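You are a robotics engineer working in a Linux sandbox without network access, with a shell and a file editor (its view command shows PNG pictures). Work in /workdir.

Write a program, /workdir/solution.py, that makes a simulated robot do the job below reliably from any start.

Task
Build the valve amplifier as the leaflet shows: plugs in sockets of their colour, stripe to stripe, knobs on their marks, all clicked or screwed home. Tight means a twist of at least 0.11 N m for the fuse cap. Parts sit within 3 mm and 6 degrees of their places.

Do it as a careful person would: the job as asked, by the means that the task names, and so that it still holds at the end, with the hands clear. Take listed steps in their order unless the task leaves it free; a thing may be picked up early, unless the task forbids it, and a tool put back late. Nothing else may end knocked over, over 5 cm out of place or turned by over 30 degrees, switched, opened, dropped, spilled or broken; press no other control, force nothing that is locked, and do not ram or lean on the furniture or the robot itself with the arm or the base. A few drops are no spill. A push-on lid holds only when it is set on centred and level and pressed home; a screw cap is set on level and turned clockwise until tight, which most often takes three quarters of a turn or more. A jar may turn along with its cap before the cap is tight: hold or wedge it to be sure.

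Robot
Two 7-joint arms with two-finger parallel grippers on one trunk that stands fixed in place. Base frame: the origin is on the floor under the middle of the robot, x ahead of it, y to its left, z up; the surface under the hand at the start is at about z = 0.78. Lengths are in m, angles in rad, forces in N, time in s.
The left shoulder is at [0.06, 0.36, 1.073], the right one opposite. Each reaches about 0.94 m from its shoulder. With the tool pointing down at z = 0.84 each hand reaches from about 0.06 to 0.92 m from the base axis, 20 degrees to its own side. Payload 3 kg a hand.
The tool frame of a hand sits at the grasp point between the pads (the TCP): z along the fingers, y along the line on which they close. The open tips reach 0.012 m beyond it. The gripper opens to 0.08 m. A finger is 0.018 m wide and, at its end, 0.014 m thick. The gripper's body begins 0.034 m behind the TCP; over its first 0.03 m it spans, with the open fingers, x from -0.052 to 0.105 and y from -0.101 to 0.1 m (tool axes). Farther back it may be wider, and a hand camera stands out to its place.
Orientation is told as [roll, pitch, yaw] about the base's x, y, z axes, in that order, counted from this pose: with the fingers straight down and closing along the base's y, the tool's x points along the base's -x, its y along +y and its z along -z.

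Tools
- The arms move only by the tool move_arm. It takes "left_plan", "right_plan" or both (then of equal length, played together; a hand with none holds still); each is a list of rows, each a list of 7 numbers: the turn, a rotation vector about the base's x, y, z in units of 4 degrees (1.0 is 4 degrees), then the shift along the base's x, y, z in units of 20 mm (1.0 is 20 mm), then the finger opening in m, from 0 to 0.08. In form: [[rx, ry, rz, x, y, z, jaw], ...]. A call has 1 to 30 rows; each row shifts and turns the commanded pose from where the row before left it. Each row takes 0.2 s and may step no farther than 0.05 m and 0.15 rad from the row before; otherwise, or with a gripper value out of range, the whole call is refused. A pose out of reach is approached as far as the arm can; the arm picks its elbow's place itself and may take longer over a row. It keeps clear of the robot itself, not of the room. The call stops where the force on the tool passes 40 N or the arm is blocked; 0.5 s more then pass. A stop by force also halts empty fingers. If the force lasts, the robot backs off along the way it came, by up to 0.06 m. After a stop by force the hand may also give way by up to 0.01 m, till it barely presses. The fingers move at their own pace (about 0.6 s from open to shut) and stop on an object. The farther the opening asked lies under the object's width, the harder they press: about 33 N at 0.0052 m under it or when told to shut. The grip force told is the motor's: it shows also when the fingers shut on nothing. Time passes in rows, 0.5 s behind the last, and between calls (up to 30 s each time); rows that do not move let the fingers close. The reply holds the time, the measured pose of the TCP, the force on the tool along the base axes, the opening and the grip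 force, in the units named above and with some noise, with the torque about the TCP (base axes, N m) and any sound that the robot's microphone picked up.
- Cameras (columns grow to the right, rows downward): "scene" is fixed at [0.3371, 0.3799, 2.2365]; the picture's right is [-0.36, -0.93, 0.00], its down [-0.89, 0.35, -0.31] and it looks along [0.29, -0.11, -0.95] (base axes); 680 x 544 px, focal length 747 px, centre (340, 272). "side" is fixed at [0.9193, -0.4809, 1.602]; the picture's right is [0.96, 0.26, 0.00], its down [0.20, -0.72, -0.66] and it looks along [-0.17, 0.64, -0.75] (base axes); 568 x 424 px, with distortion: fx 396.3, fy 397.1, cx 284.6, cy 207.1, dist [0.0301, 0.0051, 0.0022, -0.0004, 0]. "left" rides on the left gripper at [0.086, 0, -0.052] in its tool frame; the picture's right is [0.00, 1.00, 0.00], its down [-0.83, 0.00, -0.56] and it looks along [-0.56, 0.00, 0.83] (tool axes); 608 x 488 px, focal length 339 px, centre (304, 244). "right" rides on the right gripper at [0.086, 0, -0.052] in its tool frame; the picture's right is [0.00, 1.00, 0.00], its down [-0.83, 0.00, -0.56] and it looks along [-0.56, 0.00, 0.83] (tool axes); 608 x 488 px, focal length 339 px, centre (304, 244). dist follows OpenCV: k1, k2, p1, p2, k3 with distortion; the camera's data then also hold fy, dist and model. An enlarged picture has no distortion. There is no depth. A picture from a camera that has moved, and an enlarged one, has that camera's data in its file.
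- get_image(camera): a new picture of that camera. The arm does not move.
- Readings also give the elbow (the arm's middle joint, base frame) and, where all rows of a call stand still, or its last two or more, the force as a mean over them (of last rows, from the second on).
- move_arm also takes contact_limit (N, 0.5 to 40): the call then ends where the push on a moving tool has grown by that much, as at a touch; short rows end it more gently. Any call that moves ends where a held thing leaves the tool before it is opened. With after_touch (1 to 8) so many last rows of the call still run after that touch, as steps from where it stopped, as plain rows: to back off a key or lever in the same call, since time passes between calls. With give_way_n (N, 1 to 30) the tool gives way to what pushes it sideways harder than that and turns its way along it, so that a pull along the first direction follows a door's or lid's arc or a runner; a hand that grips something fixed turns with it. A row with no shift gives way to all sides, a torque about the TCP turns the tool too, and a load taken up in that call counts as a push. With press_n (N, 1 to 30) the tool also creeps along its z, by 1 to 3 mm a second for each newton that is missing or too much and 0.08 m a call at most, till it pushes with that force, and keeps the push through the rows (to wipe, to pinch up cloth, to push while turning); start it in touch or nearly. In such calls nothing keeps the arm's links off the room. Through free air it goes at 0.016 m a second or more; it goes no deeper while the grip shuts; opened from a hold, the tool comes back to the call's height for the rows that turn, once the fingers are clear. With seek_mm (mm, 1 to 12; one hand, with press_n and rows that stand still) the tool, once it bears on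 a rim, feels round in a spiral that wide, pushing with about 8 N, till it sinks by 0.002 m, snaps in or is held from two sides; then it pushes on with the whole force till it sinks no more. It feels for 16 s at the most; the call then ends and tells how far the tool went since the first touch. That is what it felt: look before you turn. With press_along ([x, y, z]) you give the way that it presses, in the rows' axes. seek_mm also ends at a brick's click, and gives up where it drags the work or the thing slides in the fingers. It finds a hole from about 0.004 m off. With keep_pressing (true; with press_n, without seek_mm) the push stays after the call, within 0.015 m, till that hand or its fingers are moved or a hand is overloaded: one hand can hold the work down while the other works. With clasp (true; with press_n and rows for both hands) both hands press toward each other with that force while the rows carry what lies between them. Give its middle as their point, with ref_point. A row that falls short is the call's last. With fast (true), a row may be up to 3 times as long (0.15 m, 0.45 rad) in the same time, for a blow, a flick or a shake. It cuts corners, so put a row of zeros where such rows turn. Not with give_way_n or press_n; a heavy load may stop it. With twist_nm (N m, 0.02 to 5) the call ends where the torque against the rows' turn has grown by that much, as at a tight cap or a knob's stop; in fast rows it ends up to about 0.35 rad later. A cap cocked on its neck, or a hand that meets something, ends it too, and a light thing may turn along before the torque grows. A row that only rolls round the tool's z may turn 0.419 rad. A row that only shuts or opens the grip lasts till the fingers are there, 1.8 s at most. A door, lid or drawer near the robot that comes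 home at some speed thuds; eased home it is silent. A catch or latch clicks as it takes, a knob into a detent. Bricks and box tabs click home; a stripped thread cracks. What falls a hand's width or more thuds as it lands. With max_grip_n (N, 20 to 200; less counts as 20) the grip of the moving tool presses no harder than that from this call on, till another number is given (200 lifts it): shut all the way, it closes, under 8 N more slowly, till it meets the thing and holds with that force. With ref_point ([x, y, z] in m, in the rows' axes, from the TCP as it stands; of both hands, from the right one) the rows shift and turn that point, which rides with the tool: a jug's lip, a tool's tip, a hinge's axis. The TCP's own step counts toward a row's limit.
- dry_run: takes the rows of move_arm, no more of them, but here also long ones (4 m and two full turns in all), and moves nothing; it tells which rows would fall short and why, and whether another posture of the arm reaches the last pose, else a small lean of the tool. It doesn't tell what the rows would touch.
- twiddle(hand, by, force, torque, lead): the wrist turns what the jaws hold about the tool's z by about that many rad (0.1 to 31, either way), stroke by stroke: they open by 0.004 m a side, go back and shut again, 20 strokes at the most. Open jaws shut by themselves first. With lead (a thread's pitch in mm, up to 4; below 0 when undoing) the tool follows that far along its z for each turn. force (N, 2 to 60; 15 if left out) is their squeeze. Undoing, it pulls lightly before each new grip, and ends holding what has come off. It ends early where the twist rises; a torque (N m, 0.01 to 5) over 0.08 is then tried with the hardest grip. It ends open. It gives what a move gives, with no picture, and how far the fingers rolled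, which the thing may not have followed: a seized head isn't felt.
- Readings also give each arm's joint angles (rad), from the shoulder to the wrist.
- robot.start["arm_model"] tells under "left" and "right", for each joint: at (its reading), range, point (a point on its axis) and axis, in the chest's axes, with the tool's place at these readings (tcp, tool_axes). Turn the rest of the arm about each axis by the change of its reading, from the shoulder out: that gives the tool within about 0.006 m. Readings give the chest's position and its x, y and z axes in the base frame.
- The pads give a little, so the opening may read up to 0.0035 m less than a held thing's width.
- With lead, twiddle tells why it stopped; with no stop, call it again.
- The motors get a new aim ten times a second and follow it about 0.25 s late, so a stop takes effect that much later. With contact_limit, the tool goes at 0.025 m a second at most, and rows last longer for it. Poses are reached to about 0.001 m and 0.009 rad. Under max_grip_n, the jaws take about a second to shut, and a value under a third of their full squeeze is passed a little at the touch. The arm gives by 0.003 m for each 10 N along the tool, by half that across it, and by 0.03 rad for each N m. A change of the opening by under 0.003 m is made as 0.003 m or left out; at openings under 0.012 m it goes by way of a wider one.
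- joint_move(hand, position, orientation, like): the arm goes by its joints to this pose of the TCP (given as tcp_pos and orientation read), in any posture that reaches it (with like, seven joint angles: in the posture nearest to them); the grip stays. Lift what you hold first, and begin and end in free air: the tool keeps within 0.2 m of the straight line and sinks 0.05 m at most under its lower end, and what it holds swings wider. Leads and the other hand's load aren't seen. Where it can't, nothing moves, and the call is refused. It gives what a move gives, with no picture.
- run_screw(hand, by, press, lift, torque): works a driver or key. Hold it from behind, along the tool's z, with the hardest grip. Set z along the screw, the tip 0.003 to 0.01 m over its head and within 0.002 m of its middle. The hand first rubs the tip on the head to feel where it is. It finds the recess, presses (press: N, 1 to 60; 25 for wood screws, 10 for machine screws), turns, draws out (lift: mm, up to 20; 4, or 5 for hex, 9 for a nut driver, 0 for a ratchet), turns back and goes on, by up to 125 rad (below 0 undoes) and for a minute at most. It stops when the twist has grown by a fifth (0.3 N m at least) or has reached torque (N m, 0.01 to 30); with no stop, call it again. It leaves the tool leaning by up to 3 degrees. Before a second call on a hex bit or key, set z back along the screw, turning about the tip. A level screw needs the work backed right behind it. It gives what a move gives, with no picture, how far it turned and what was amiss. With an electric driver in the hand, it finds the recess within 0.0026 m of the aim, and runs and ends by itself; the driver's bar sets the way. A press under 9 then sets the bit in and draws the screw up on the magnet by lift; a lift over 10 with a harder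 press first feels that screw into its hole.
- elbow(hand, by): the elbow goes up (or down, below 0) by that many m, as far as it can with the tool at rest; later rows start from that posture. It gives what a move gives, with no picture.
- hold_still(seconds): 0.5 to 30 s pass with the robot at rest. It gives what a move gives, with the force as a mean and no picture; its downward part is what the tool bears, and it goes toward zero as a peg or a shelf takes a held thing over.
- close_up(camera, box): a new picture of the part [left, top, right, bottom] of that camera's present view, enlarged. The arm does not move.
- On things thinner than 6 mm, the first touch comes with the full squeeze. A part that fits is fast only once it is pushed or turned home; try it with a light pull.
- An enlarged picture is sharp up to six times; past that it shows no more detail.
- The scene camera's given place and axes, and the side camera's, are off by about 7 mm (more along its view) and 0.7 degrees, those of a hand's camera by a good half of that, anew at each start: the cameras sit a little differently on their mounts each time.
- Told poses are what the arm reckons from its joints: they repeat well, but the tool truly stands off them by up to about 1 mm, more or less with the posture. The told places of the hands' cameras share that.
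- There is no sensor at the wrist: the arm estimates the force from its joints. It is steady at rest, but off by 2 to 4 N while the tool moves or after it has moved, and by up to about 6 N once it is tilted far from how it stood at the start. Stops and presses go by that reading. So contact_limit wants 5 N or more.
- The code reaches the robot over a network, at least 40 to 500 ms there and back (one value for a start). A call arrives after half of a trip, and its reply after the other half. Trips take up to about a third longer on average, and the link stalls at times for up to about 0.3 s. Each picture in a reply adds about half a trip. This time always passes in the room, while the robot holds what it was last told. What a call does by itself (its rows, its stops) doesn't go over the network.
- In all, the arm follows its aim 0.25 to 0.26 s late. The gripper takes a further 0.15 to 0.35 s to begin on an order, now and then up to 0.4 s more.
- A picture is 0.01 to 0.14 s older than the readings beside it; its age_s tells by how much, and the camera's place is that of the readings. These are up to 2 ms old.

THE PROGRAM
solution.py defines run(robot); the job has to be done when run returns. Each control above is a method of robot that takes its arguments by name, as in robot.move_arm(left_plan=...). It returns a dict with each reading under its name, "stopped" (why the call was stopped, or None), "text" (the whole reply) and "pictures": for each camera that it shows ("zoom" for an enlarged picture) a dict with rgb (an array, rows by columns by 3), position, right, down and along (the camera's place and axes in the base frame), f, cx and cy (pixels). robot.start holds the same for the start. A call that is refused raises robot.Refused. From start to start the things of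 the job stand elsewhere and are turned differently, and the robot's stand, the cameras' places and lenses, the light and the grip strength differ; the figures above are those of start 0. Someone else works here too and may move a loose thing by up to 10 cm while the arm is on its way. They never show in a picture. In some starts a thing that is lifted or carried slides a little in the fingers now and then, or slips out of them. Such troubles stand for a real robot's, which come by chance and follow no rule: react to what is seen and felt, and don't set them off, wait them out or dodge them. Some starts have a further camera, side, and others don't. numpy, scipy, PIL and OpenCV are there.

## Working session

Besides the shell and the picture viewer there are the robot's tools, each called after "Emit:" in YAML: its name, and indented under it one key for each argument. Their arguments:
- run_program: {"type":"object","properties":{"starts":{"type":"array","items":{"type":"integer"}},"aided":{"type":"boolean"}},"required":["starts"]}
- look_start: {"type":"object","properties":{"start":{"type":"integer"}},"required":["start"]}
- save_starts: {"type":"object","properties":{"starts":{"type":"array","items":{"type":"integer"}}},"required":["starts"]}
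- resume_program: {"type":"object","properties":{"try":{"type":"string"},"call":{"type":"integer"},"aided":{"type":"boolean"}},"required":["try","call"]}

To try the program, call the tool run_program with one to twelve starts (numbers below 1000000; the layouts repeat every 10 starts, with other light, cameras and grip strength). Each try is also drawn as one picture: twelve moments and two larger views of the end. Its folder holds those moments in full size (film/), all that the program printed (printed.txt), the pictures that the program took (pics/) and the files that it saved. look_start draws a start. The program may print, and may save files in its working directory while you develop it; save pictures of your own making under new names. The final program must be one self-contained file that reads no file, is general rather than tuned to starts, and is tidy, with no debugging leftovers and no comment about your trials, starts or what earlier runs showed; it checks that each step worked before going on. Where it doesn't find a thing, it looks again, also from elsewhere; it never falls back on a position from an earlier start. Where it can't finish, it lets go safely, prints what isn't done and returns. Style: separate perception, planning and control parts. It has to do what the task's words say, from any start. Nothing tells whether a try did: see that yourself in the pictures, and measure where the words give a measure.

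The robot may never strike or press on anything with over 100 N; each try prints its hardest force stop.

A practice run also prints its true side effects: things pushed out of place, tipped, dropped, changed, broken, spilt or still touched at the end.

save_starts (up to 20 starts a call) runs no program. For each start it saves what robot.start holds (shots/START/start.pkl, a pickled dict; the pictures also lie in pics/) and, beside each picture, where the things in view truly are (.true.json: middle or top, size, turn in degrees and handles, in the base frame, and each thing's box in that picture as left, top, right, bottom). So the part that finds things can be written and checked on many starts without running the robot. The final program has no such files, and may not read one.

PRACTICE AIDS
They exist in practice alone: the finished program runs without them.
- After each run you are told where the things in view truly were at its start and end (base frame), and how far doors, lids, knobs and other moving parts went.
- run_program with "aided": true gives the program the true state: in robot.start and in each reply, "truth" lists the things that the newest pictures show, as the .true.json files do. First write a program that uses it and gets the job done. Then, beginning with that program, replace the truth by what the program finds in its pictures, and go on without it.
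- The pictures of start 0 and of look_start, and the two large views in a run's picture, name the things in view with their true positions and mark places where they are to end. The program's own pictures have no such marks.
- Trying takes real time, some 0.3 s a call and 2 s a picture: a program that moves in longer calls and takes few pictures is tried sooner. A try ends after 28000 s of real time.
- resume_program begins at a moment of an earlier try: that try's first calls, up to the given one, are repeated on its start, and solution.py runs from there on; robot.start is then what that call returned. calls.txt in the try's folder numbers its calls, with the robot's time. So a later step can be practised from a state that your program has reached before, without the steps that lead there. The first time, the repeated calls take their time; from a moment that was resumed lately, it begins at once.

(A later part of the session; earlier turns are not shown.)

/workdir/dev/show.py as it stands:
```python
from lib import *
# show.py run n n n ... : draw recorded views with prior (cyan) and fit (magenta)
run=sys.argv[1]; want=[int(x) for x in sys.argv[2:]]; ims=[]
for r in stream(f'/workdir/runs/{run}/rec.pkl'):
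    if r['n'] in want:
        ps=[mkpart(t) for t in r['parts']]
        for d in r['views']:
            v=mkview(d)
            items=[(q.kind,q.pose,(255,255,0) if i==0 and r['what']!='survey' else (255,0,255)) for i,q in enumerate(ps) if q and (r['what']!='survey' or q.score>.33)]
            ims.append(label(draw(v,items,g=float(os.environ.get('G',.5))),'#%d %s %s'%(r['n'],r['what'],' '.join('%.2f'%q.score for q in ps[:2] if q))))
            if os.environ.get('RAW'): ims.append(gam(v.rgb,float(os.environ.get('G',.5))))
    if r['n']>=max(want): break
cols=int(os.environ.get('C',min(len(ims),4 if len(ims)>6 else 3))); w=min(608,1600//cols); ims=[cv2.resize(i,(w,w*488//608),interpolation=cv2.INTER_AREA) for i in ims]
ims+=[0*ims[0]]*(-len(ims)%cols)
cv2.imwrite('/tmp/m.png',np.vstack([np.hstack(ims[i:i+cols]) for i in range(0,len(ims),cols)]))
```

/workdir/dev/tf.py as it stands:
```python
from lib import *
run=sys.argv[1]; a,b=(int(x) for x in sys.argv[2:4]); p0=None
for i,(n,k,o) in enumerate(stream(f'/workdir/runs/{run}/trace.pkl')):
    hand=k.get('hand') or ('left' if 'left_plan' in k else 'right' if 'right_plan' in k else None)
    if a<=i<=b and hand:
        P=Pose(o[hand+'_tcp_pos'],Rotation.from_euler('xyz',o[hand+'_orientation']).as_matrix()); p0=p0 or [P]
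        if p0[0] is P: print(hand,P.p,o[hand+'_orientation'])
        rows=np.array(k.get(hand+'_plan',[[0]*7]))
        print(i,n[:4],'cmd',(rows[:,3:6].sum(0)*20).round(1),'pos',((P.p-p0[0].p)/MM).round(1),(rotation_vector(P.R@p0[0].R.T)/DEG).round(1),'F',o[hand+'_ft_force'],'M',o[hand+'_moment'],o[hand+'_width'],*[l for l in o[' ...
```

View /tmp/m.png

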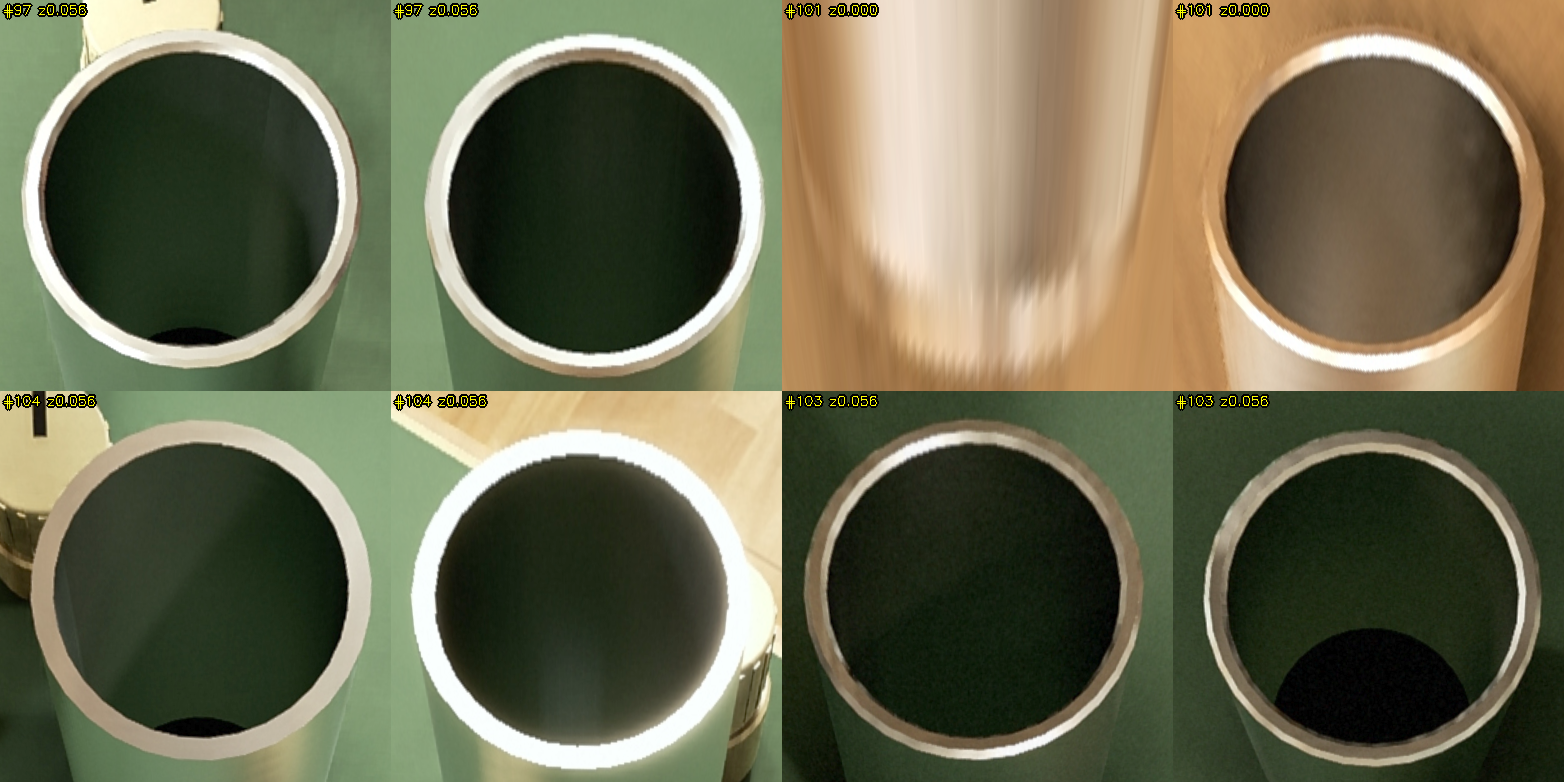

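```bash
cd /workdir/dev && f(){ sed 's/^ *[0-9]* *[0-9]* *//; s/  */ /g' | cut -c1-170; }; grep -B7 'left the tool' ../runs/018_start0/log.txt | f | grep 'plan\|exam' | tail -3; grep -A14 'left the tool' ../runs/018_start0/log.txt | f | grep -i 'capac'; echo; grep -B7 'left the tool' ../runs/018_start9/log.txt | f | grep 'plan\|exam'| tail -3; grep -B6 -A12 'held #19 ' ../runs/018_start0/log.txt | f; python tf.py 018_start0 218 220; python tf.py 018_start9 499 501;  G=.5 C=4 python show.py 018_start6 55 56 57; cp /tmp/m.png /tmp/a.png; G=.5 C=4 python show.py 018_start0 8 19 67 90; python -c "
import cv2,numpy as np
cv2.imwrite('/tmp/m.png',np.vstack([cv2.imread('/tmp/a.png')[:321],cv2.imread('/tmp/m.png')]))"
```

```text
c207 plan 0s capacitor can [0.677 0.434 0.83 ] left -> 1 tilt 0/0 cost 0.0 grip [ 0. 0. 63.]
c212 examine #27 2 OK from s0.00 capacitor can [0.676 0.433 0.829] s0.56 M ERR [ 0. -0.6 -2. ] lean 0/0 yaw -0.1
c212 plan 0s capacitor can [0.676 0.433 0.829] left -> 1 tilt 0/0 cost 0.0 grip [ 0. 0. 63.]
c255 plan 1s capacitor can [0.655 0.401 0.803] left -> ring tilt 41/50 cost 3.2 grip [-6. -0. 65.]
c259 examine #30 2 OK from s0.57 capacitor can [0.655 0.402 0.803] s0.64 ERR [-0.2 -0.2 -1.1] lean 90/90
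c259 plan 1s capacitor can [0.655 0.402 0.803] left -> ring tilt 40/50 cost 3.3 grip [-6. -0. 65.]
c262 confirm #31 True d0.1/-0.0 s0.64 capacitor can ERR [-0.2 -0.2 -1.1] lean 90/90
c273 plan 0s capacitor can [0.601 0.434 0.83 ] left -> 1 tilt 0/0 cost 0.0 grip [ 0. 0. 63.]
c278 examine #33 2 OK from s0.00 capacitor can [0.599 0.434 0.829] s0.65 M ERR [-0. -0.5 -2.1] lean 0/0 yaw 126.3
c278 plan 0s capacitor can [0.599 0.434 0.829] left -> 1 tilt 0/0 cost 0.0 grip [ 0. 0. 63.]

c487 plan 0s power valve [0.602 0.604 0.843] left -> 3 tilt 0/0 cost 0.0 grip [ 0. 0. 79.]
c493 examine #74 3 OK from s0.00 power valve [0.602 0.604 0.844] s0.53 M ERR [-0.1 -0.2 2.4] lean 0/0 yaw -0.0
c493 plan 0s power valve [0.602 0.604 0.844] left -> 3 tilt 0/0 cost 0.0 grip [ 0. 0. 79.]
c152 plan 2s transformer cover [0.893 0.197 0.811] left -> mat tilt 19/20 cost 7.6 grip [ 1. 7. 43.]
c157 examine #17 2 OK from s0.46 transformer cover [0.893 0.197 0.813] s0.63 ERR [-0.4 0.3 -1.1] lean 0/0 yaw 0.2
c157 plan 2s transformer cover [0.893 0.197 0.813] left -> mat tilt 21/21 cost 6.2 grip [ 0. -20. 54.]
c159 confirm #18 True d0.6/0.2 s0.53 transformer cover ERR [-0.4 0.3 -1.1] lean 0/0 yaw 0.2
c162 lower False [-0. -0.1 0.1] [-0. -0.2 -0.1] [-0.5 0.8 0.2] 0.065
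c163 taken 0.0584 0.06 33.5
c165 held #19 s0.52/0.58 d [-0.2 0.5 0.4] [ 0.4 0.1 -0.1] ERR [-4. -0.4 3. ] lean 0/6 yaw -0.2 prior ERR [-3.7 -0.7 2.6] lean 0/6 yaw -0.1
c167 lower True [0.7 0.4 5.9] [ 0.2 -0.1 0. ] [-0.1 1. -0.9] 0.0578
c170 plan 0s transformer cover [ 0.585 -0.15 0.819] left -> 1 tilt 10/10 cost 0.8 grip [-1. 0. 43.]
c174 examine #20 2 OK from s0.00 transformer cover [ 0.589 -0.15 0.812] s0.68 ERR [-0.6 0.5 -1.6] lean 0/0 yaw 0.1
c174 plan 0s transformer cover [ 0.589 -0.15 0.812] left -> 1 tilt 10/10 cost 0.8 grip [-1. 0. 43.]
c176 confirm #21 True d0.2/-0.1 s0.66 transformer cover ERR [-0.6 0.5 -1.6] lean 0/0 yaw 0.1
c178 lower False [ 0.3 0.1 -0.1] [ 0.2 0.2 -0.2] [-1. -0.4 -0.8] 0.0748
c179 taken 0.054 0.057 32.6
c181 held #22 s0.69/0.69 d [ 0. 0.2 -0.1] [ 0.1 0. -0. ] ERR [ 0.2 -0.3 -1.9] lean 0/0 yaw -0.0 prior ERR [ 0.2 -0.4 -1.8] lean 0/0 yaw 0.0
c184 lower True [ 1. 0.1 -1.3] [-0. -0.2 -0.2] [ 0.4 0.9 -0.1] 0.054
c188 SEATED #23 True d0.9/0.1 s0.72 transformer cover ERR [-1.3 0.6 -0.6] lean 0/0 yaw 0.1
c188 == step transformer cover []
c188 plan 1s capacitor can [0.536 0.438 0.802] left -> ring tilt 30/60 cost 2.7 grip [-7. 0. 64.]
left [0.6755 0.4335 0.8621] [0.0, 0.002, 0.33]
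218 move cmd [0. 0. 0.] pos [0. 0. 0.] [0. 0. 0.] F [-0.4, 1.1, -0.2] M [-0.01, -0.01, 0.24] 0.0305
219 move cmd [ 124.6 -173.1  106.2] pos [ 7.  -8.6 45.4] [ -0.1  -0.  -10.5] F [-0.5, 1.3, 0.2] M [-0.16, -0.03, 0.05] 0.0
220 move cmd [0. 0. 0.] pos [ 7.  -8.7 45.4] [ -0.1  -0.  -10.5] F [-0.6, 1.3, 0.3] M [-0.15, -0.03, 0.05] 0.01
left [0.602  0.6041 0.8822] [0.0, 0.002, 2.044]
499 move cmd [0. 0. 0.] pos [0. 0. 0.] [0. 0. 0.] F [-1.3, -1.9, 0.5] M [0.02, -0.41, -0.18] 0.0288
500 move cmd [ 132.3 -179.6   75.2] pos [  9.7 -13.2  29.8] [  0.3   0.1 -12.9] F [-0.5, 0.3, 1.9] M [-0.23, -0.14, -0.03] 0.0
501 move cmd [0. 0. 0.] pos [  9.9 -13.1  29.9] [  0.2   0.1 -12.8] F [-0.7, -0.8, 0.5] M [-0.16, -0.18, 0.0] 0.0101
```

View /tmp/m.png

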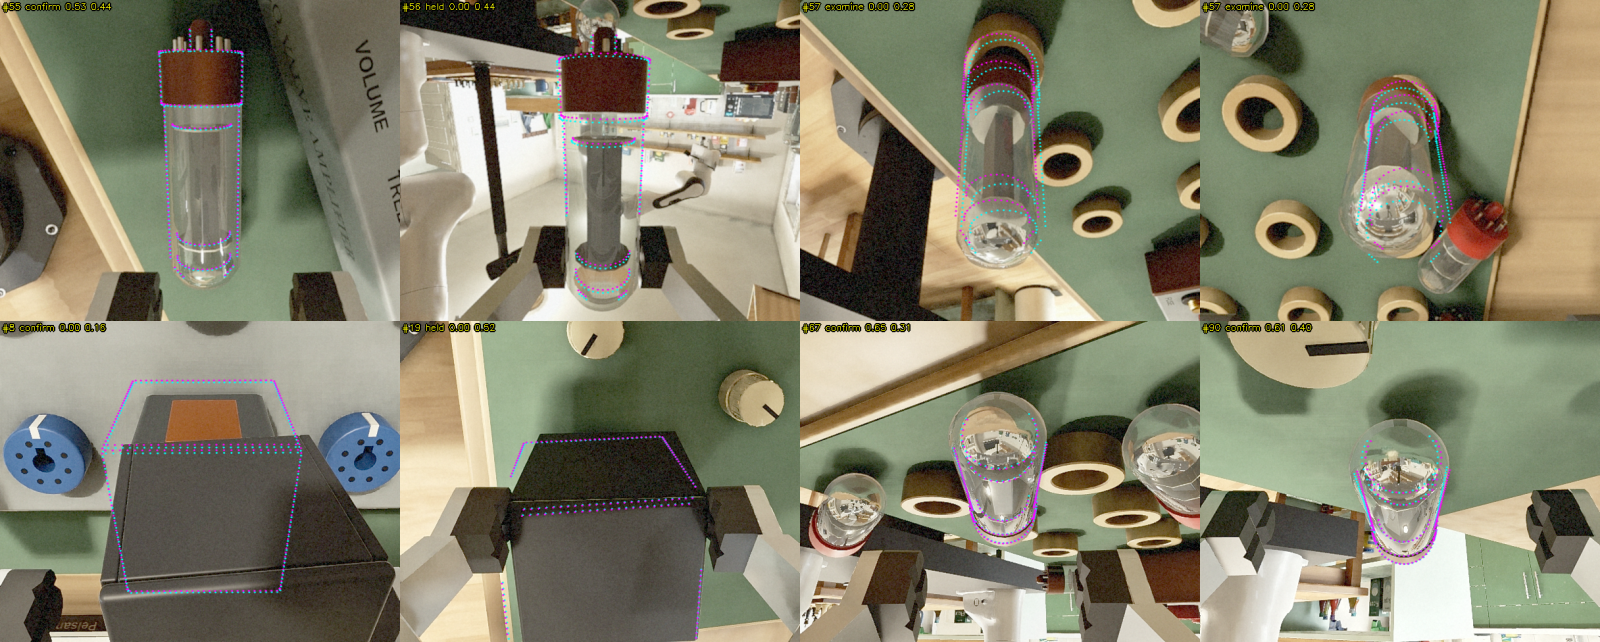

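```bash
cd /workdir && wc -l src/*.py dev/*.py && cat src/00_head.py src/10_kit.py src/20_view.py
```

```text
   140 src/00_head.py
   249 src/10_kit.py
   150 src/20_view.py
   108 src/22_chassis.py
   221 src/24_fit.py
   141 src/26_search.py
    59 src/28_measure.py
    83 src/30_reach.py
   152 src/32_space.py
   240 src/34_plan.py
    70 src/36_sight.py
   202 src/40_arm.py
   112 src/42_lookout.py
   147 src/44_fitter.py
    70 src/46_run.py
    20 dev/an.py
    45 dev/base.py
    40 dev/c1.py
    48 dev/col.py
    17 dev/e1.py
    28 dev/e2.py
    26 dev/e3.py
    17 dev/e4.py
    15 dev/e5.py
    30 dev/e6.py
    25 dev/e7.py
     6 dev/ed.py
    12 dev/fixb.py
    20 dev/h.py
    20 dev/lab.py
    44 dev/lib.py
    66 dev/log.py
    12 dev/marks.py
    15 dev/mkbench.py
    12 dev/mont.py
    50 dev/off.py
    29 dev/rims.py
    15 dev/show.py
    23 dev/t_cov.py
    16 dev/t_mark.py
    23 dev/t_plan.py
    12 dev/t_rec.py
    17 dev/t_s2.py
    15 dev/t_search.py
     8 dev/t_x.py
     9 dev/tf.py
    17 dev/top.py
     5 dev/tr.py
    21 dev/x.py
  2922 total
"""Builds the valve amplifier kit in the order of its leaflet.

The file has five parts: geometry, the kit's dimensions, perception, planning and control.
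Lengths are in metres and angles in radians; poses are given in the robot's base frame.
"""
import itertools
from contextlib import suppress
from dataclasses import dataclass, replace
from functools import cache, cached_property, lru_cache

import cv2
import numpy as np
from scipy import ndimage
from scipy.linalg import block_diag
from scipy.optimize import least_squares
from scipy.spatial.transform import Rotation

# ======================================================================================
# Geometry
# ======================================================================================

MM = 0.001
DEG = np.pi / 180
UP = np.array([0.0, 0.0, 1.0])
TOOL_DOWN = np.diag([-1.0, 1.0, -1.0])
HANDS = ("left", "right")


def unit(v):
    return v / np.maximum(np.linalg.norm(v, axis=-1, keepdims=True), 1e-12)


def dot(a, b):
    return np.sum(a * b, axis=-1)


def wrap(angle):
    return (angle + np.pi) % (2 * np.pi) - np.pi


def rotation(vector):
    return Rotation.from_rotvec(vector).as_matrix()


def rotation_vector(matrix):
    return Rotation.from_matrix(matrix).as_rotvec()


def rot_x(angle):
    return rotation(np.multiply.outer(angle, [1.0, 0.0, 0.0]))


def rot_y(angle):
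    return rotation(np.multiply.outer(angle, [0.0, 1.0, 0.0]))


def rot_z(angle):
    return rotation(np.multiply.outer(angle, UP))


def heading(angle):
    """The level unit vector at this angle from the x axis."""
    angle = np.asarray(angle, float)
    return np.stack([np.cos(angle), np.sin(angle), np.zeros_like(angle)], axis=-1)


def bearing(v):
    return np.arctan2(v[..., 1], v[..., 0])


def swing(a, b):
    """The shortest rotation vector that takes the unit vector a to b."""
    axis = np.cross(a, b)
    return unit(axis) * np.arctan2(np.linalg.norm(axis, axis=-1), dot(a, b))[..., None]


def level_distance(a, b):
    return np.linalg.norm((np.asarray(a) - b)[..., :2], axis=-1)


class Pose:
    """A position p with axes R, or an array of them."""

    def __init__(self, p=(0.0, 0.0, 0.0), R=np.eye(3)):
        self.p = np.asarray(p, float)
        self.R = np.asarray(R, float)

    def __matmul__(self, other):
        return Pose(self.p + (self.R @ other.p[..., None])[..., 0], self.R @ other.R)

    def __getitem__(self, index):
        return Pose(self.p[index], self.R[index])

    def __len__(self):
        return len(self.p)

    @staticmethod
    def stack(poses):
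        return Pose(np.concatenate([q.p.reshape(-1, 3) for q in poses]),
                    np.concatenate([q.R.reshape(-1, 3, 3) for q in poses]))

    @property
    def axis(self):
        return self.R[..., 2]

    @property
    def yaw(self):
        return bearing(self.R[..., 0])

    @property
    def lean(self):
        return np.arccos(np.clip(self.R[..., 2, 2], -1, 1))

    def inverse(self):
        back = np.swapaxes(self.R, -1, -2)
        return Pose(-(back @ self.p[..., None])[..., 0], back)

    def apply(self, points):
        points = np.asarray(points, float)
        if points.ndim == 1:
            return self.p + self.R @ points
        return points @ np.swapaxes(self.R, -1, -2) + self.p[..., None, :]

    def shifted(self, by):
        p = self.p + by
        return Pose(p, np.broadcast_to(self.R, p.shape + (3,)))

    def raised(self, by):
        return self.shifted(np.multiply.outer(by, UP))

    def turned(self, vector, about):
        turn = rotation(vector)
        return Pose(about + turn @ (self.p - about), turn @ self.R)


def spins(angles):
    """Poses at the origin that are turned about z."""
    return Pose(np.zeros((len(angles), 3)), rot_z(angles))


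# ======================================================================================
# The kit
#
# The chassis frame lies on the deck under the black socket, x toward the transformers.
# A part's frame lies in the face that it sits on; at home its axes are the chassis's, so
# a plug's stripe is on its -x side and a knob's pointer on its +x side.
# ======================================================================================

TABLE_HEIGHT = 0.78
MAT_THICKNESS = 8 * MM
DECK_HEIGHT = 46 * MM
SOCKET_HEIGHT = 12 * MM
RING_HEIGHT = 13 * MM
PLUG_RADIUS = 15.5 * MM
PLUG_HEIGHT = 18.5 * MM


def spaced(low, high, step):
    return np.linspace(low, high, int(np.ceil(np.max(np.abs(np.subtract(high, low))) / step)) + 1)


def grid(*ticks):
    return np.stack(np.meshgrid(*ticks), axis=-1).reshape(-1, len(ticks))


def inner_ticks(low, high, step):
    ticks = spaced(low, high, step)
    return (ticks[1:] + ticks[:-1]) / 2


def exposed(shape, points, eye):
    """Which points on a shape's skin it does not hide from the eye."""
    along = np.array([1, 2, *range(4, 80, 4)])[:, None, None] * MM
    return ~shape.holds(points + along * unit(eye - points), -0.2 * MM).any(axis=0)


class Turned:
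    """A solid of revolution about z, from (z, radius) pairs in millimetres; its rims show as edges."""

    def __init__(self, *profile, rims=(), bore=-np.inf):
        self.profile, self.rims, self.bore = np.array(profile) * MM, np.array(rims) * MM, bore * MM
        self.bottom, self.top = self.profile[[0, -1], 0]
        self.hollow = bore > 0
        self.radius = self.profile[:, 1].max()
        self.hull = np.concatenate([r * heading(np.arange(16) * np.pi / 8) + z * UP for z, r in self.profile])

    def radius_at(self, z):
        return np.interp(z, *self.profile.T, left=0, right=0)

    def holds(self, points, margin=0.0):
        r, z = np.hypot(points[..., 0], points[..., 1]), points[..., 2]
        radius = self.radius_at(np.clip(z, self.bottom + 1e-6, self.top - 1e-6))
        return (r < radius + margin) & (r > self.bore - margin) & (z > self.bottom - margin) & (z < self.top + margin)

    def surface(self, step):
        corners = [(self.bottom, 0), *self.profile, (self.top, 0)]
        circles = np.concatenate([spaced(a, b, step)[1:] for a, b in zip(corners, corners[1:])])
        return np.concatenate([r * heading(spaced(0, 2 * np.pi, step / max(r, step))) + z * UP for z, r in circles])

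    def outline(self, eye, step):
        """Points on the edges that are seen from the eye, and the edges' directions."""
        points, tangents = [], []
        for (z0, r0), (z1, r1) in zip(self.profile, self.profile[1:]):
            if z1 - z0 < step:
                continue
            slope, heights = (r1 - r0) / (z1 - z0), inner_ticks(0, z1 - z0, step)[:, None]
            cosine = (r0 + slope * (eye[2] - z0)) / max(np.hypot(*eye[:2]), 1e-6)
            for side in (-1, 1) if abs(cosine) < 0.95 else ():
                outward = heading(bearing(eye) + side * np.arccos(cosine))
                line = r0 * outward + z0 * UP + heights * (slope * outward + UP)
                points.append(line[exposed(self, line, eye)])
                tangents.append(np.ones_like(points[-1]) * unit(slope * outward + UP))
        for z, r in self.rims:
            outward = heading(inner_ticks(0, 2 * np.pi, step / r))
            skin = self.radius_at(np.array([z - 1e-5, z + 1e-5])).min()
            outward = outward[exposed(self, max(r, skin) * outward + z * UP, eye)]
            points.append(r * outward + z * UP)
            tangents.append(np.cross(UP, outward))
        return np.concatenate(points), np.concatenate(tangents)


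class Block:
    """A box, from its x, y and z ranges in millimetres; seams run round it at the given heights."""

    hollow = False

    def __init__(self, *ranges, seams=()):
        self.low, self.high = np.array(ranges).T * MM
        self.seams = np.array(seams) * MM
        self.bottom, self.top = self.low[2], self.high[2]
        self.radius = np.linalg.norm((self.high - self.low)[:2]) / 2
        self.hull = self.surface(60 * MM)

    def holds(self, points, margin=0.0):
        return np.all((points > self.low - margin) & (points < self.high + margin), axis=-1)

    def surface(self, step):
        faces = []
        for axis in range(3):
            ticks = [spaced(a, b, step) if k != axis else [a, b] for k, (a, b) in enumerate(zip(self.low, self.high))]
            faces.append(grid(*ticks))
        return np.concatenate(faces)

    def outline(self, eye, step):
        """Points on the edges that are seen from the eye, and the edges' directions."""
        points, tangents = [], []
        for axis in range(3):
            ticks = [*zip(self.low[:2], self.high[:2]), (self.bottom, self.top, *self.seams)]
            ticks[axis] = inner_ticks(self.low[axis], self.high[axis], step)
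            points.append(grid(*ticks))
            tangents.append(np.tile(np.eye(3)[axis], (len(points[-1]), 1)))
        points, tangents = np.concatenate(points), np.concatenate(tangents)
        seen = exposed(self, points, eye)
        return points[seen], tangents[seen]


def rod(bottom, top, radius, bore=-np.inf):
    return Turned((bottom, radius), (top, radius), bore=bore)


@dataclass
class Mark:
    """A line that tells how a part is turned."""
    ends: np.ndarray            # as (z, radius)
    bearing: float
    width: float
    contrast: int               # 1 for a bright line, -1 for a dark one


STRIPE = Mark(np.array([(3, 15.9), (16, 15.9)]) * MM, np.pi, 3 * MM, 1)
POINTER = Mark(np.array([(19.5, 4.5), (19.5, 9.5)]) * MM, 0.0, 2 * MM, -1)


@dataclass(eq=False)
class Kind:
    """A sort of part. Its lengths are given in millimetres."""
    name: str
    shape: object
    looks: list                 # pairs of a material and a solid that shows it from every side
    seats: tuple = ()           # where such parts go, in the chassis frame
    symmetry: int = 0           # ways round that it fits; 0 for any
    fastening: str = "rest"     # "rest", "snap" or "screw"
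    lead_in: float = 0          # height over its seat at which it meets its counterpart
    grip_heights: tuple = ()    # where the pads may hold it, the best first
    mark: Mark = None

    def __post_init__(self):
        self.seats, self.grip_heights = np.array(self.seats) * MM, np.array(self.grip_heights) * MM
        self.lead_in *= MM
        self.plug = self.mark is STRIPE
        self.middle = UP * (self.shape.bottom + self.shape.top) / 2
        self.size = np.linalg.norm(self.shape.hull - self.middle, axis=1).max()
        self.width = np.ptp(self.shape.hull[:, 0])


def plug(name, body, rims, looks, places, grip_heights):
    base = [(-11, 2.5), (-9, 4), (0, 4), (0, 15.5), (18.5, 15.5)]
    shape = Turned(*base, *body, rims=[*base[-2:], *rims])
    return Kind(name, shape, looks, [(x, y, SOCKET_HEIGHT / MM) for x, y in places], 1, "snap", 11, grip_heights, STRIPE)


PLUG_BASE, CAN, CAN_TOP = rod(0, 18.5, 15.5), rod(0, 70, 15.5), rod(68.5, 73, 13)
COVER_BOX = Block((-28.7, 28.7), (-26.7, 26.7), (0.2, 51.8), seams=[48.9])
COVER = Kind(
    "transformer cover", COVER_BOX, [("black", COVER_BOX)],
    [(72, y, 0) for y in (0, -132, 132)], 2, "rest", 48, (40, 12))
CAPACITOR = plug(
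    "capacitor can", [(70, 15.5), (71, 13)], [(70, 15.5), (71, 13)], [("blue", CAN)],
    [(72, -64), (72, 64)], (60, 52, 66, 44, 36, 28, 20, 12, 4))
RECTIFIER = plug(
    "rectifier valve", [(18.5, 14.5), (56.5, 21), (76, 15), (89, 13.5), (95, 3)], [(27, 11.5), (73.5, 11.3), (84.4, 11.5)],
    [("black", PLUG_BASE), ("glass", Turned((18.5, 14.5), (56.5, 21), (89, 13), (95, 3)))], [(0, 0)], (84, 56.5, 10, 3))
POWER = plug(
    "power valve", [(18.5, 14.5), (85, 14.5), (92.5, 9.5), (95, 3)], [(27, 11.5), (73.5, 11.3), (84.4, 11.5)],
    [("brown", PLUG_BASE), ("glass", Turned((18.5, 14.5), (87, 14.5), (95, 5)))], [(0, y) for y in (-135, -72, 72, 135)], (76, 68, 83, 60, 52, 44, 36, 28, 10, 3))
DRIVER = plug(
    "driver valve", [(18.5, 14), (53.5, 14), (60, 10), (63, 3)], [(27, 11.5), (42, 11.4), (52.4, 11.5)],
    [("red", PLUG_BASE), ("glass", Turned((18.5, 14), (55, 14), (63, 5)))], [(-68, -98), (-68, 98)], (46, 39, 52, 32, 10, 3))
SHIELD = Kind(
    "valve shield", Turned((0, 19), (56, 19), rims=[(z, r) for z in (0, 56) for r in (16.5, 19)]),
    [("metal", rod(54.5, 57, 19, bore=16.5))], [(-68, -98, 0), (-68, 98, 0)], 0, "rest", 76, (46, 38, 28))
KNOB = Kind(
    "control knob", Turned((0, 12), (8.5, 12), (8.5, 11.2), (18.6, 10.8), rims=[(0, 12), (8.4, 12), (18.6, 10.6)]),
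    [("cream", Turned((0, 12), (18, 11)))], [(-74, y, 1) for y in (0, -45, 45)], 1, "snap", 8, (14, 5), POINTER)
JEWEL = Kind(
    "pilot jewel", Turned((0, 10.1), (9, 10.1), (13.7, 9.1), (15.5, 4), rims=[(0, 10.1), (9, 10), (13.7, 9)]),
    [("green", Turned((0, 10.2), (13.5, 9.7)))], [(-82, -151, 3)], 0, "snap", 10, (11, 4))
FUSE_CAP = Kind(
    "fuse cap", Turned((0, 12.7), (20, 12.7), rims=[(0, 12.6), (9.6, 12.7), (19.8, 12.5)]),
    [("black", rod(0, 20, 12.7))], [(-82, 151, 4.7)], 0, "screw", 9, (20, 5))
LEAFLET = (COVER, CAPACITOR, RECTIFIER, POWER, DRIVER, SHIELD, KNOB, JEWEL, FUSE_CAP)

RING = Kind("stand ring", Turned((0, 18), (13, 18), rims=[(0, 18), (12.7, 18), (12.7, 11.7)]),
            [("wood", rod(11, 13, 17, bore=13))])
CHASSIS_BODY = Block((-113, 105), (-177, 177), (-DECK_HEIGHT / MM, 0))
CHASSIS_SOLIDS = (
    [(CHASSIS_BODY, np.zeros(3))]
    + [(Block((-113, 105), (-4.5, 4.5), (0, 2)), np.array([0, side * 172.5, 0]) * MM) for side in (-1, 1)]
    + [(Block((-24, 24), (-22, 22), (0, 48)), seat) for seat in COVER.seats]
    + [(Turned((-12, 15.5), (0, 15.5)), seat) for kind in LEAFLET if kind.plug for seat in kind.seats]
    + [(Turned((-1, 3), (8, 3)), seat) for seat in KNOB.seats]
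    + [(Turned((-4, 11), (0, 11), (0, 6), (10, 6)), kind.seats[0]) for kind in (JEWEL, FUSE_CAP)])
MAT = Block((-205, 197), (-450, 450), (-(DECK_HEIGHT + MAT_THICKNESS) / MM, -DECK_HEIGHT / MM))


MEASURED, SIGHTED, DISTURBED = 0.5 * MM, 2.5 * MM, 7 * MM


@dataclass(eq=False, frozen=True)
class Part:
    kind: Kind
    pose: Pose
    score: float = 0.0      # how well it fitted the pictures
    doubt: float = SIGHTED  # how far it may be from that pose
    seat: int = None        # the seat that it has been built into
    marked: bool = False    # whether its stripe or pointer has been seen

    @property
    def middle(self):
        return self.pose.apply(self.kind.middle)

    @property
    def standing(self):
        return self.pose.lean < 30 * DEG


FULL_OPENING = 80 * MM
PAD_AHEAD = 3.4 * MM        # from the TCP to the middle of the pads
CAMERA_MOUNT = Pose([0.087, 0.0, -0.053], rot_y(-34.2 * DEG) @ rot_z(np.pi / 2))


def finger_solids(opening):
    """The two fingers as blocks in the tool frame."""
    steps = [((-9, 9), (0, 14.5), (-5, 12)), ((-9.5, 9.5), (8, 19), (-12, -5)),
             ((-10, 10), (11, 23), (-19, -12)), ((-10.5, 10.5), (10, 26), (-34, -19))]
    return [(Block(*ranges), Pose(R=rot_z(turn)) @ Pose([0, opening / 2, 0]))
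            for ranges in steps for turn in (0, np.pi)]


HAND_SOLIDS = [
    (Block((-21, 21), (-101, 101), (-48, -34)), Pose()),
    (Block((-25, 25), (-103, 103), (-66, -48)), Pose()),
    (Block((-31, 31), (-104, 104), (-105, -66)), Pose()),
    (Block((-52, -25), (-16, 16), (-82, -45)), Pose()),
    (Block((-15, 15), (-13, 13), (-12, 12)), Pose([0.088, 0, -0.066], CAMERA_MOUNT.R)),
    (Block((-32, 32), (-6, 6), (-6, 6)), Pose([0.056, 0, -0.083], rot_y(-20 * DEG))),
    (Turned((-290, 48), (-100, 45)), Pose())]


# ======================================================================================
# Perception
# ======================================================================================

# For each material, how much its hue varies and its usual shades, dark to bright, where the deck is grey.
MATERIALS = {
    "mat": (0.07, (4, 7, 3), (8, 13, 6), (27, 38, 25), (80, 103, 83)),
    "wood": (0.06, (36, 21, 7), (70, 48, 26), (140, 105, 68), (205, 173, 133)),
    "black": (0.07, (3, 3, 2), (9, 8, 6), (32, 30, 29)),
    "glass": (0.07, (27, 26, 23), (54, 52, 49), (110, 107, 105)),
    "metal": (0.06, (75, 69, 62), (104, 98, 96), (220, 225, 245)),
    "cream": (0.05, (60, 50, 30), (138, 122, 90), (200, 188, 154), (228, 222, 200)),
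    "brown": (0.13, (12, 3, 1), (37, 10, 4), (60, 24, 10), (90, 52, 42)),
    "red": (0.15, (30, 3, 2), (85, 10, 6), (144, 34, 26), (180, 75, 68)),
    "blue": (0.13, (4, 6, 16), (10, 24, 55), (41, 61, 110), (85, 102, 150)),
    "green": (0.2, (2, 18, 2), (10, 52, 13), (24, 72, 28), (45, 130, 55))}
SHADE_LOW, SHADE_STEP, SHADE_COUNT = np.array([1.7, -1.6, -1.5]), np.array([0.15, 0.025, 0.03]), (27, 148, 87)


def shade(rgb):
    """Logarithmic brightness, redness and blueness."""
    red, green, blue = np.log(np.moveaxis(rgb, -1, 0) + 6)
    return np.stack([(red + green + blue) / 3, red - green, blue - green], axis=-1)


@cache
def likeness_tables():
    """For each material and shade, from 0 to 255, how likely it is against the likeliest material."""
    ticks = [low + step * np.arange(count) for low, step, count in zip(SHADE_LOW, SHADE_STEP, SHADE_COUNT)]
    chances = np.zeros((len(MATERIALS), *SHADE_COUNT), np.float32)
    for chance, (variation, *shades) in zip(chances, MATERIALS.values()):
        shades = shade(np.array(shades, float))
        for usual in np.linspace(shades[:-1], shades[1:], 5).reshape(-1, 3):
            hue = variation + 0.03 * max(3.2 - usual[0], 0)
            terms = [((t - u) / w) ** 2 for t, u, w in zip(ticks, usual, (0.35, hue, 1.2 * hue))]
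            np.maximum(chance, np.exp(-0.5 * np.minimum(sum(np.ix_(*terms)), 60)), out=chance)
    tables = 255 * (chances / (chances.max(axis=0) + 0.01)) ** 0.7
    return dict(zip(MATERIALS, tables.astype(np.uint8).reshape(len(MATERIALS), -1)))


class View:
    """A picture with its camera. The mount error is a shift and a turn in the camera's axes."""

    def __init__(self, picture, white=np.ones(3), tool=None, opening=None):
        self.rgb = np.ascontiguousarray(picture["rgb"])
        left, _, right = np.linalg.svd(np.column_stack([picture[k] for k in ("right", "down", "along")]))
        self.told = Pose(picture["position"], left @ right)
        self.focal = float(picture["f"])
        self.centre = np.array([picture["cx"], picture["cy"]], float) - 0.5
        self.size = np.array(self.rgb.shape[1::-1])
        self.white, self.tool, self.opening = white, tool, opening
        self.likenesses = {}
        self.camera = self.told

    def remount(self, error):
        self.camera = self.told @ Pose(error[:3], rotation(error[3:6]))
        return self

    def project(self, points):
        local = (points - self.camera.p) @ self.camera.R
        return local[..., :2] / np.maximum(local[..., 2:], 1e-3) * self.focal + self.centre

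    def rays(self, pixels):
        flat = (np.asarray(pixels, float) - self.centre) / self.focal
        return np.concatenate([flat, np.ones_like(flat[..., :1])], axis=-1) @ self.camera.R.T

    def at_height(self, pixels, z):
        rays = self.rays(pixels)
        return self.camera.p + rays * (z - self.camera.p[2]) / np.minimum(rays[..., 2:], -1e-3)

    def pixel_size(self, point):
        return abs((point - self.camera.p) @ self.camera.axis) / self.focal

    def contains(self, points, border=2):
        pixels = self.project(points)
        return np.all((pixels >= border) & (pixels < self.size - 1 - border), axis=-1)

    def sample(self, image, points):
        return sample(image, self.project(points))

    @cached_property
    def tones(self):
        """Logarithmic brightness and two hues, weighted so that shadows count for little."""
        mix = np.array([[0.33, 0.33, 0.33], [1.5, -1.5, 0.0], [-0.6, -0.6, 1.2]], np.float32)
        return np.log(cv2.GaussianBlur(self.rgb.astype(np.float32), (0, 0), 0.7) + 14) @ mix.T

    @cached_property
    def shades(self):
        """Each pixel's place in the tables of likeness."""
        rgb = self.rgb.astype(np.float32)
        sharp, soft = (cv2.GaussianBlur(rgb, (0, 0), blur) for blur in (0.8, 2.0))
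        rgb = np.where(soft.max(axis=2, keepdims=True) < 25, soft, sharp) / self.white.astype(np.float32)
        index = np.rint((shade(rgb) - SHADE_LOW) / SHADE_STEP).astype(np.int32)
        return np.ravel_multi_index(np.moveaxis(index, 2, 0), SHADE_COUNT, mode="clip").astype(np.int32)

    def likeness(self, material):
        if material not in self.likenesses:
            self.likenesses[material] = likeness_tables()[material][self.shades]
        return self.likenesses[material]

    def covered(self, solids, margin):
        """A mask of the pixels that these convex solids cover."""
        mask = np.zeros(self.rgb.shape[:2], np.uint8)
        for shape, pose in solids:
            points = pose.apply(shape.hull)
            points = points[(points - self.camera.p) @ self.camera.axis > 0.02]
            if len(points) > 2:
                hull = cv2.convexHull(np.rint(self.project(points)).astype(np.int32))
                cv2.fillConvexPoly(mask, hull, 1)
                cv2.polylines(mask, [hull], True, 1, 1 + int(2 * margin / self.pixel_size(points.mean(axis=0))))
        return mask

    @cached_property
    def fingers(self):
        solids = [] if self.tool is None else finger_solids(self.opening)
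        return self.covered([(shape, self.tool @ pose) for shape, pose in solids], 2 * MM)

    def shows(self, points, space=None):
        """Which points are in the picture and hidden neither by the fingers nor by what fills the space."""
        seen = self.contains(points, 4) & (self.sample(self.fingers, points) == 0)
        return seen if space is None else seen & space.in_sight(self.camera.p, points)

    def patch(self, image, frame, half, step):
        """The image as it lies on the xy plane of a frame: rows run along x, columns along y."""
        ticks = np.arange(-round(half / step), round(half / step) + 1) * step
        points = frame.p + ticks[:, None, None] * frame.R[:, 0] + ticks[None, :, None] * frame.R[:, 1]
        return self.sample(image, points)


def sample(image, pixels):
    """Interpolates an image at an array of (column, row) places."""
    shape = pixels.shape[:-1]
    if pixels.size == 0:
        return np.zeros(shape + image.shape[2:], image.dtype)
    grid = np.clip(pixels, -1e4, 1e4).astype(np.float32).reshape(-1, shape[-1] if shape else 1, 2)
    values = cv2.remap(image, grid, None, cv2.INTER_LINEAR, borderMode=cv2.BORDER_REPLICATE)
    return values.reshape(shape + image.shape[2:])


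def blobs(mask, least_area):
    """The middles (column, row) and areas of the connected regions of a mask."""
    _, _, stats, middles = cv2.connectedComponentsWithStats(mask.astype(np.uint8))
    return [(m, s[cv2.CC_STAT_AREA]) for m, s in zip(middles[1:], stats[1:]) if s[cv2.CC_STAT_AREA] >= least_area]


def peak_offset(before, at, after):
    """Where the parabola through three equally spaced values peaks."""
    return np.clip(0.5 * (before - after) / np.minimum(before + after - 2 * at, -1e-9), -1, 1)
```

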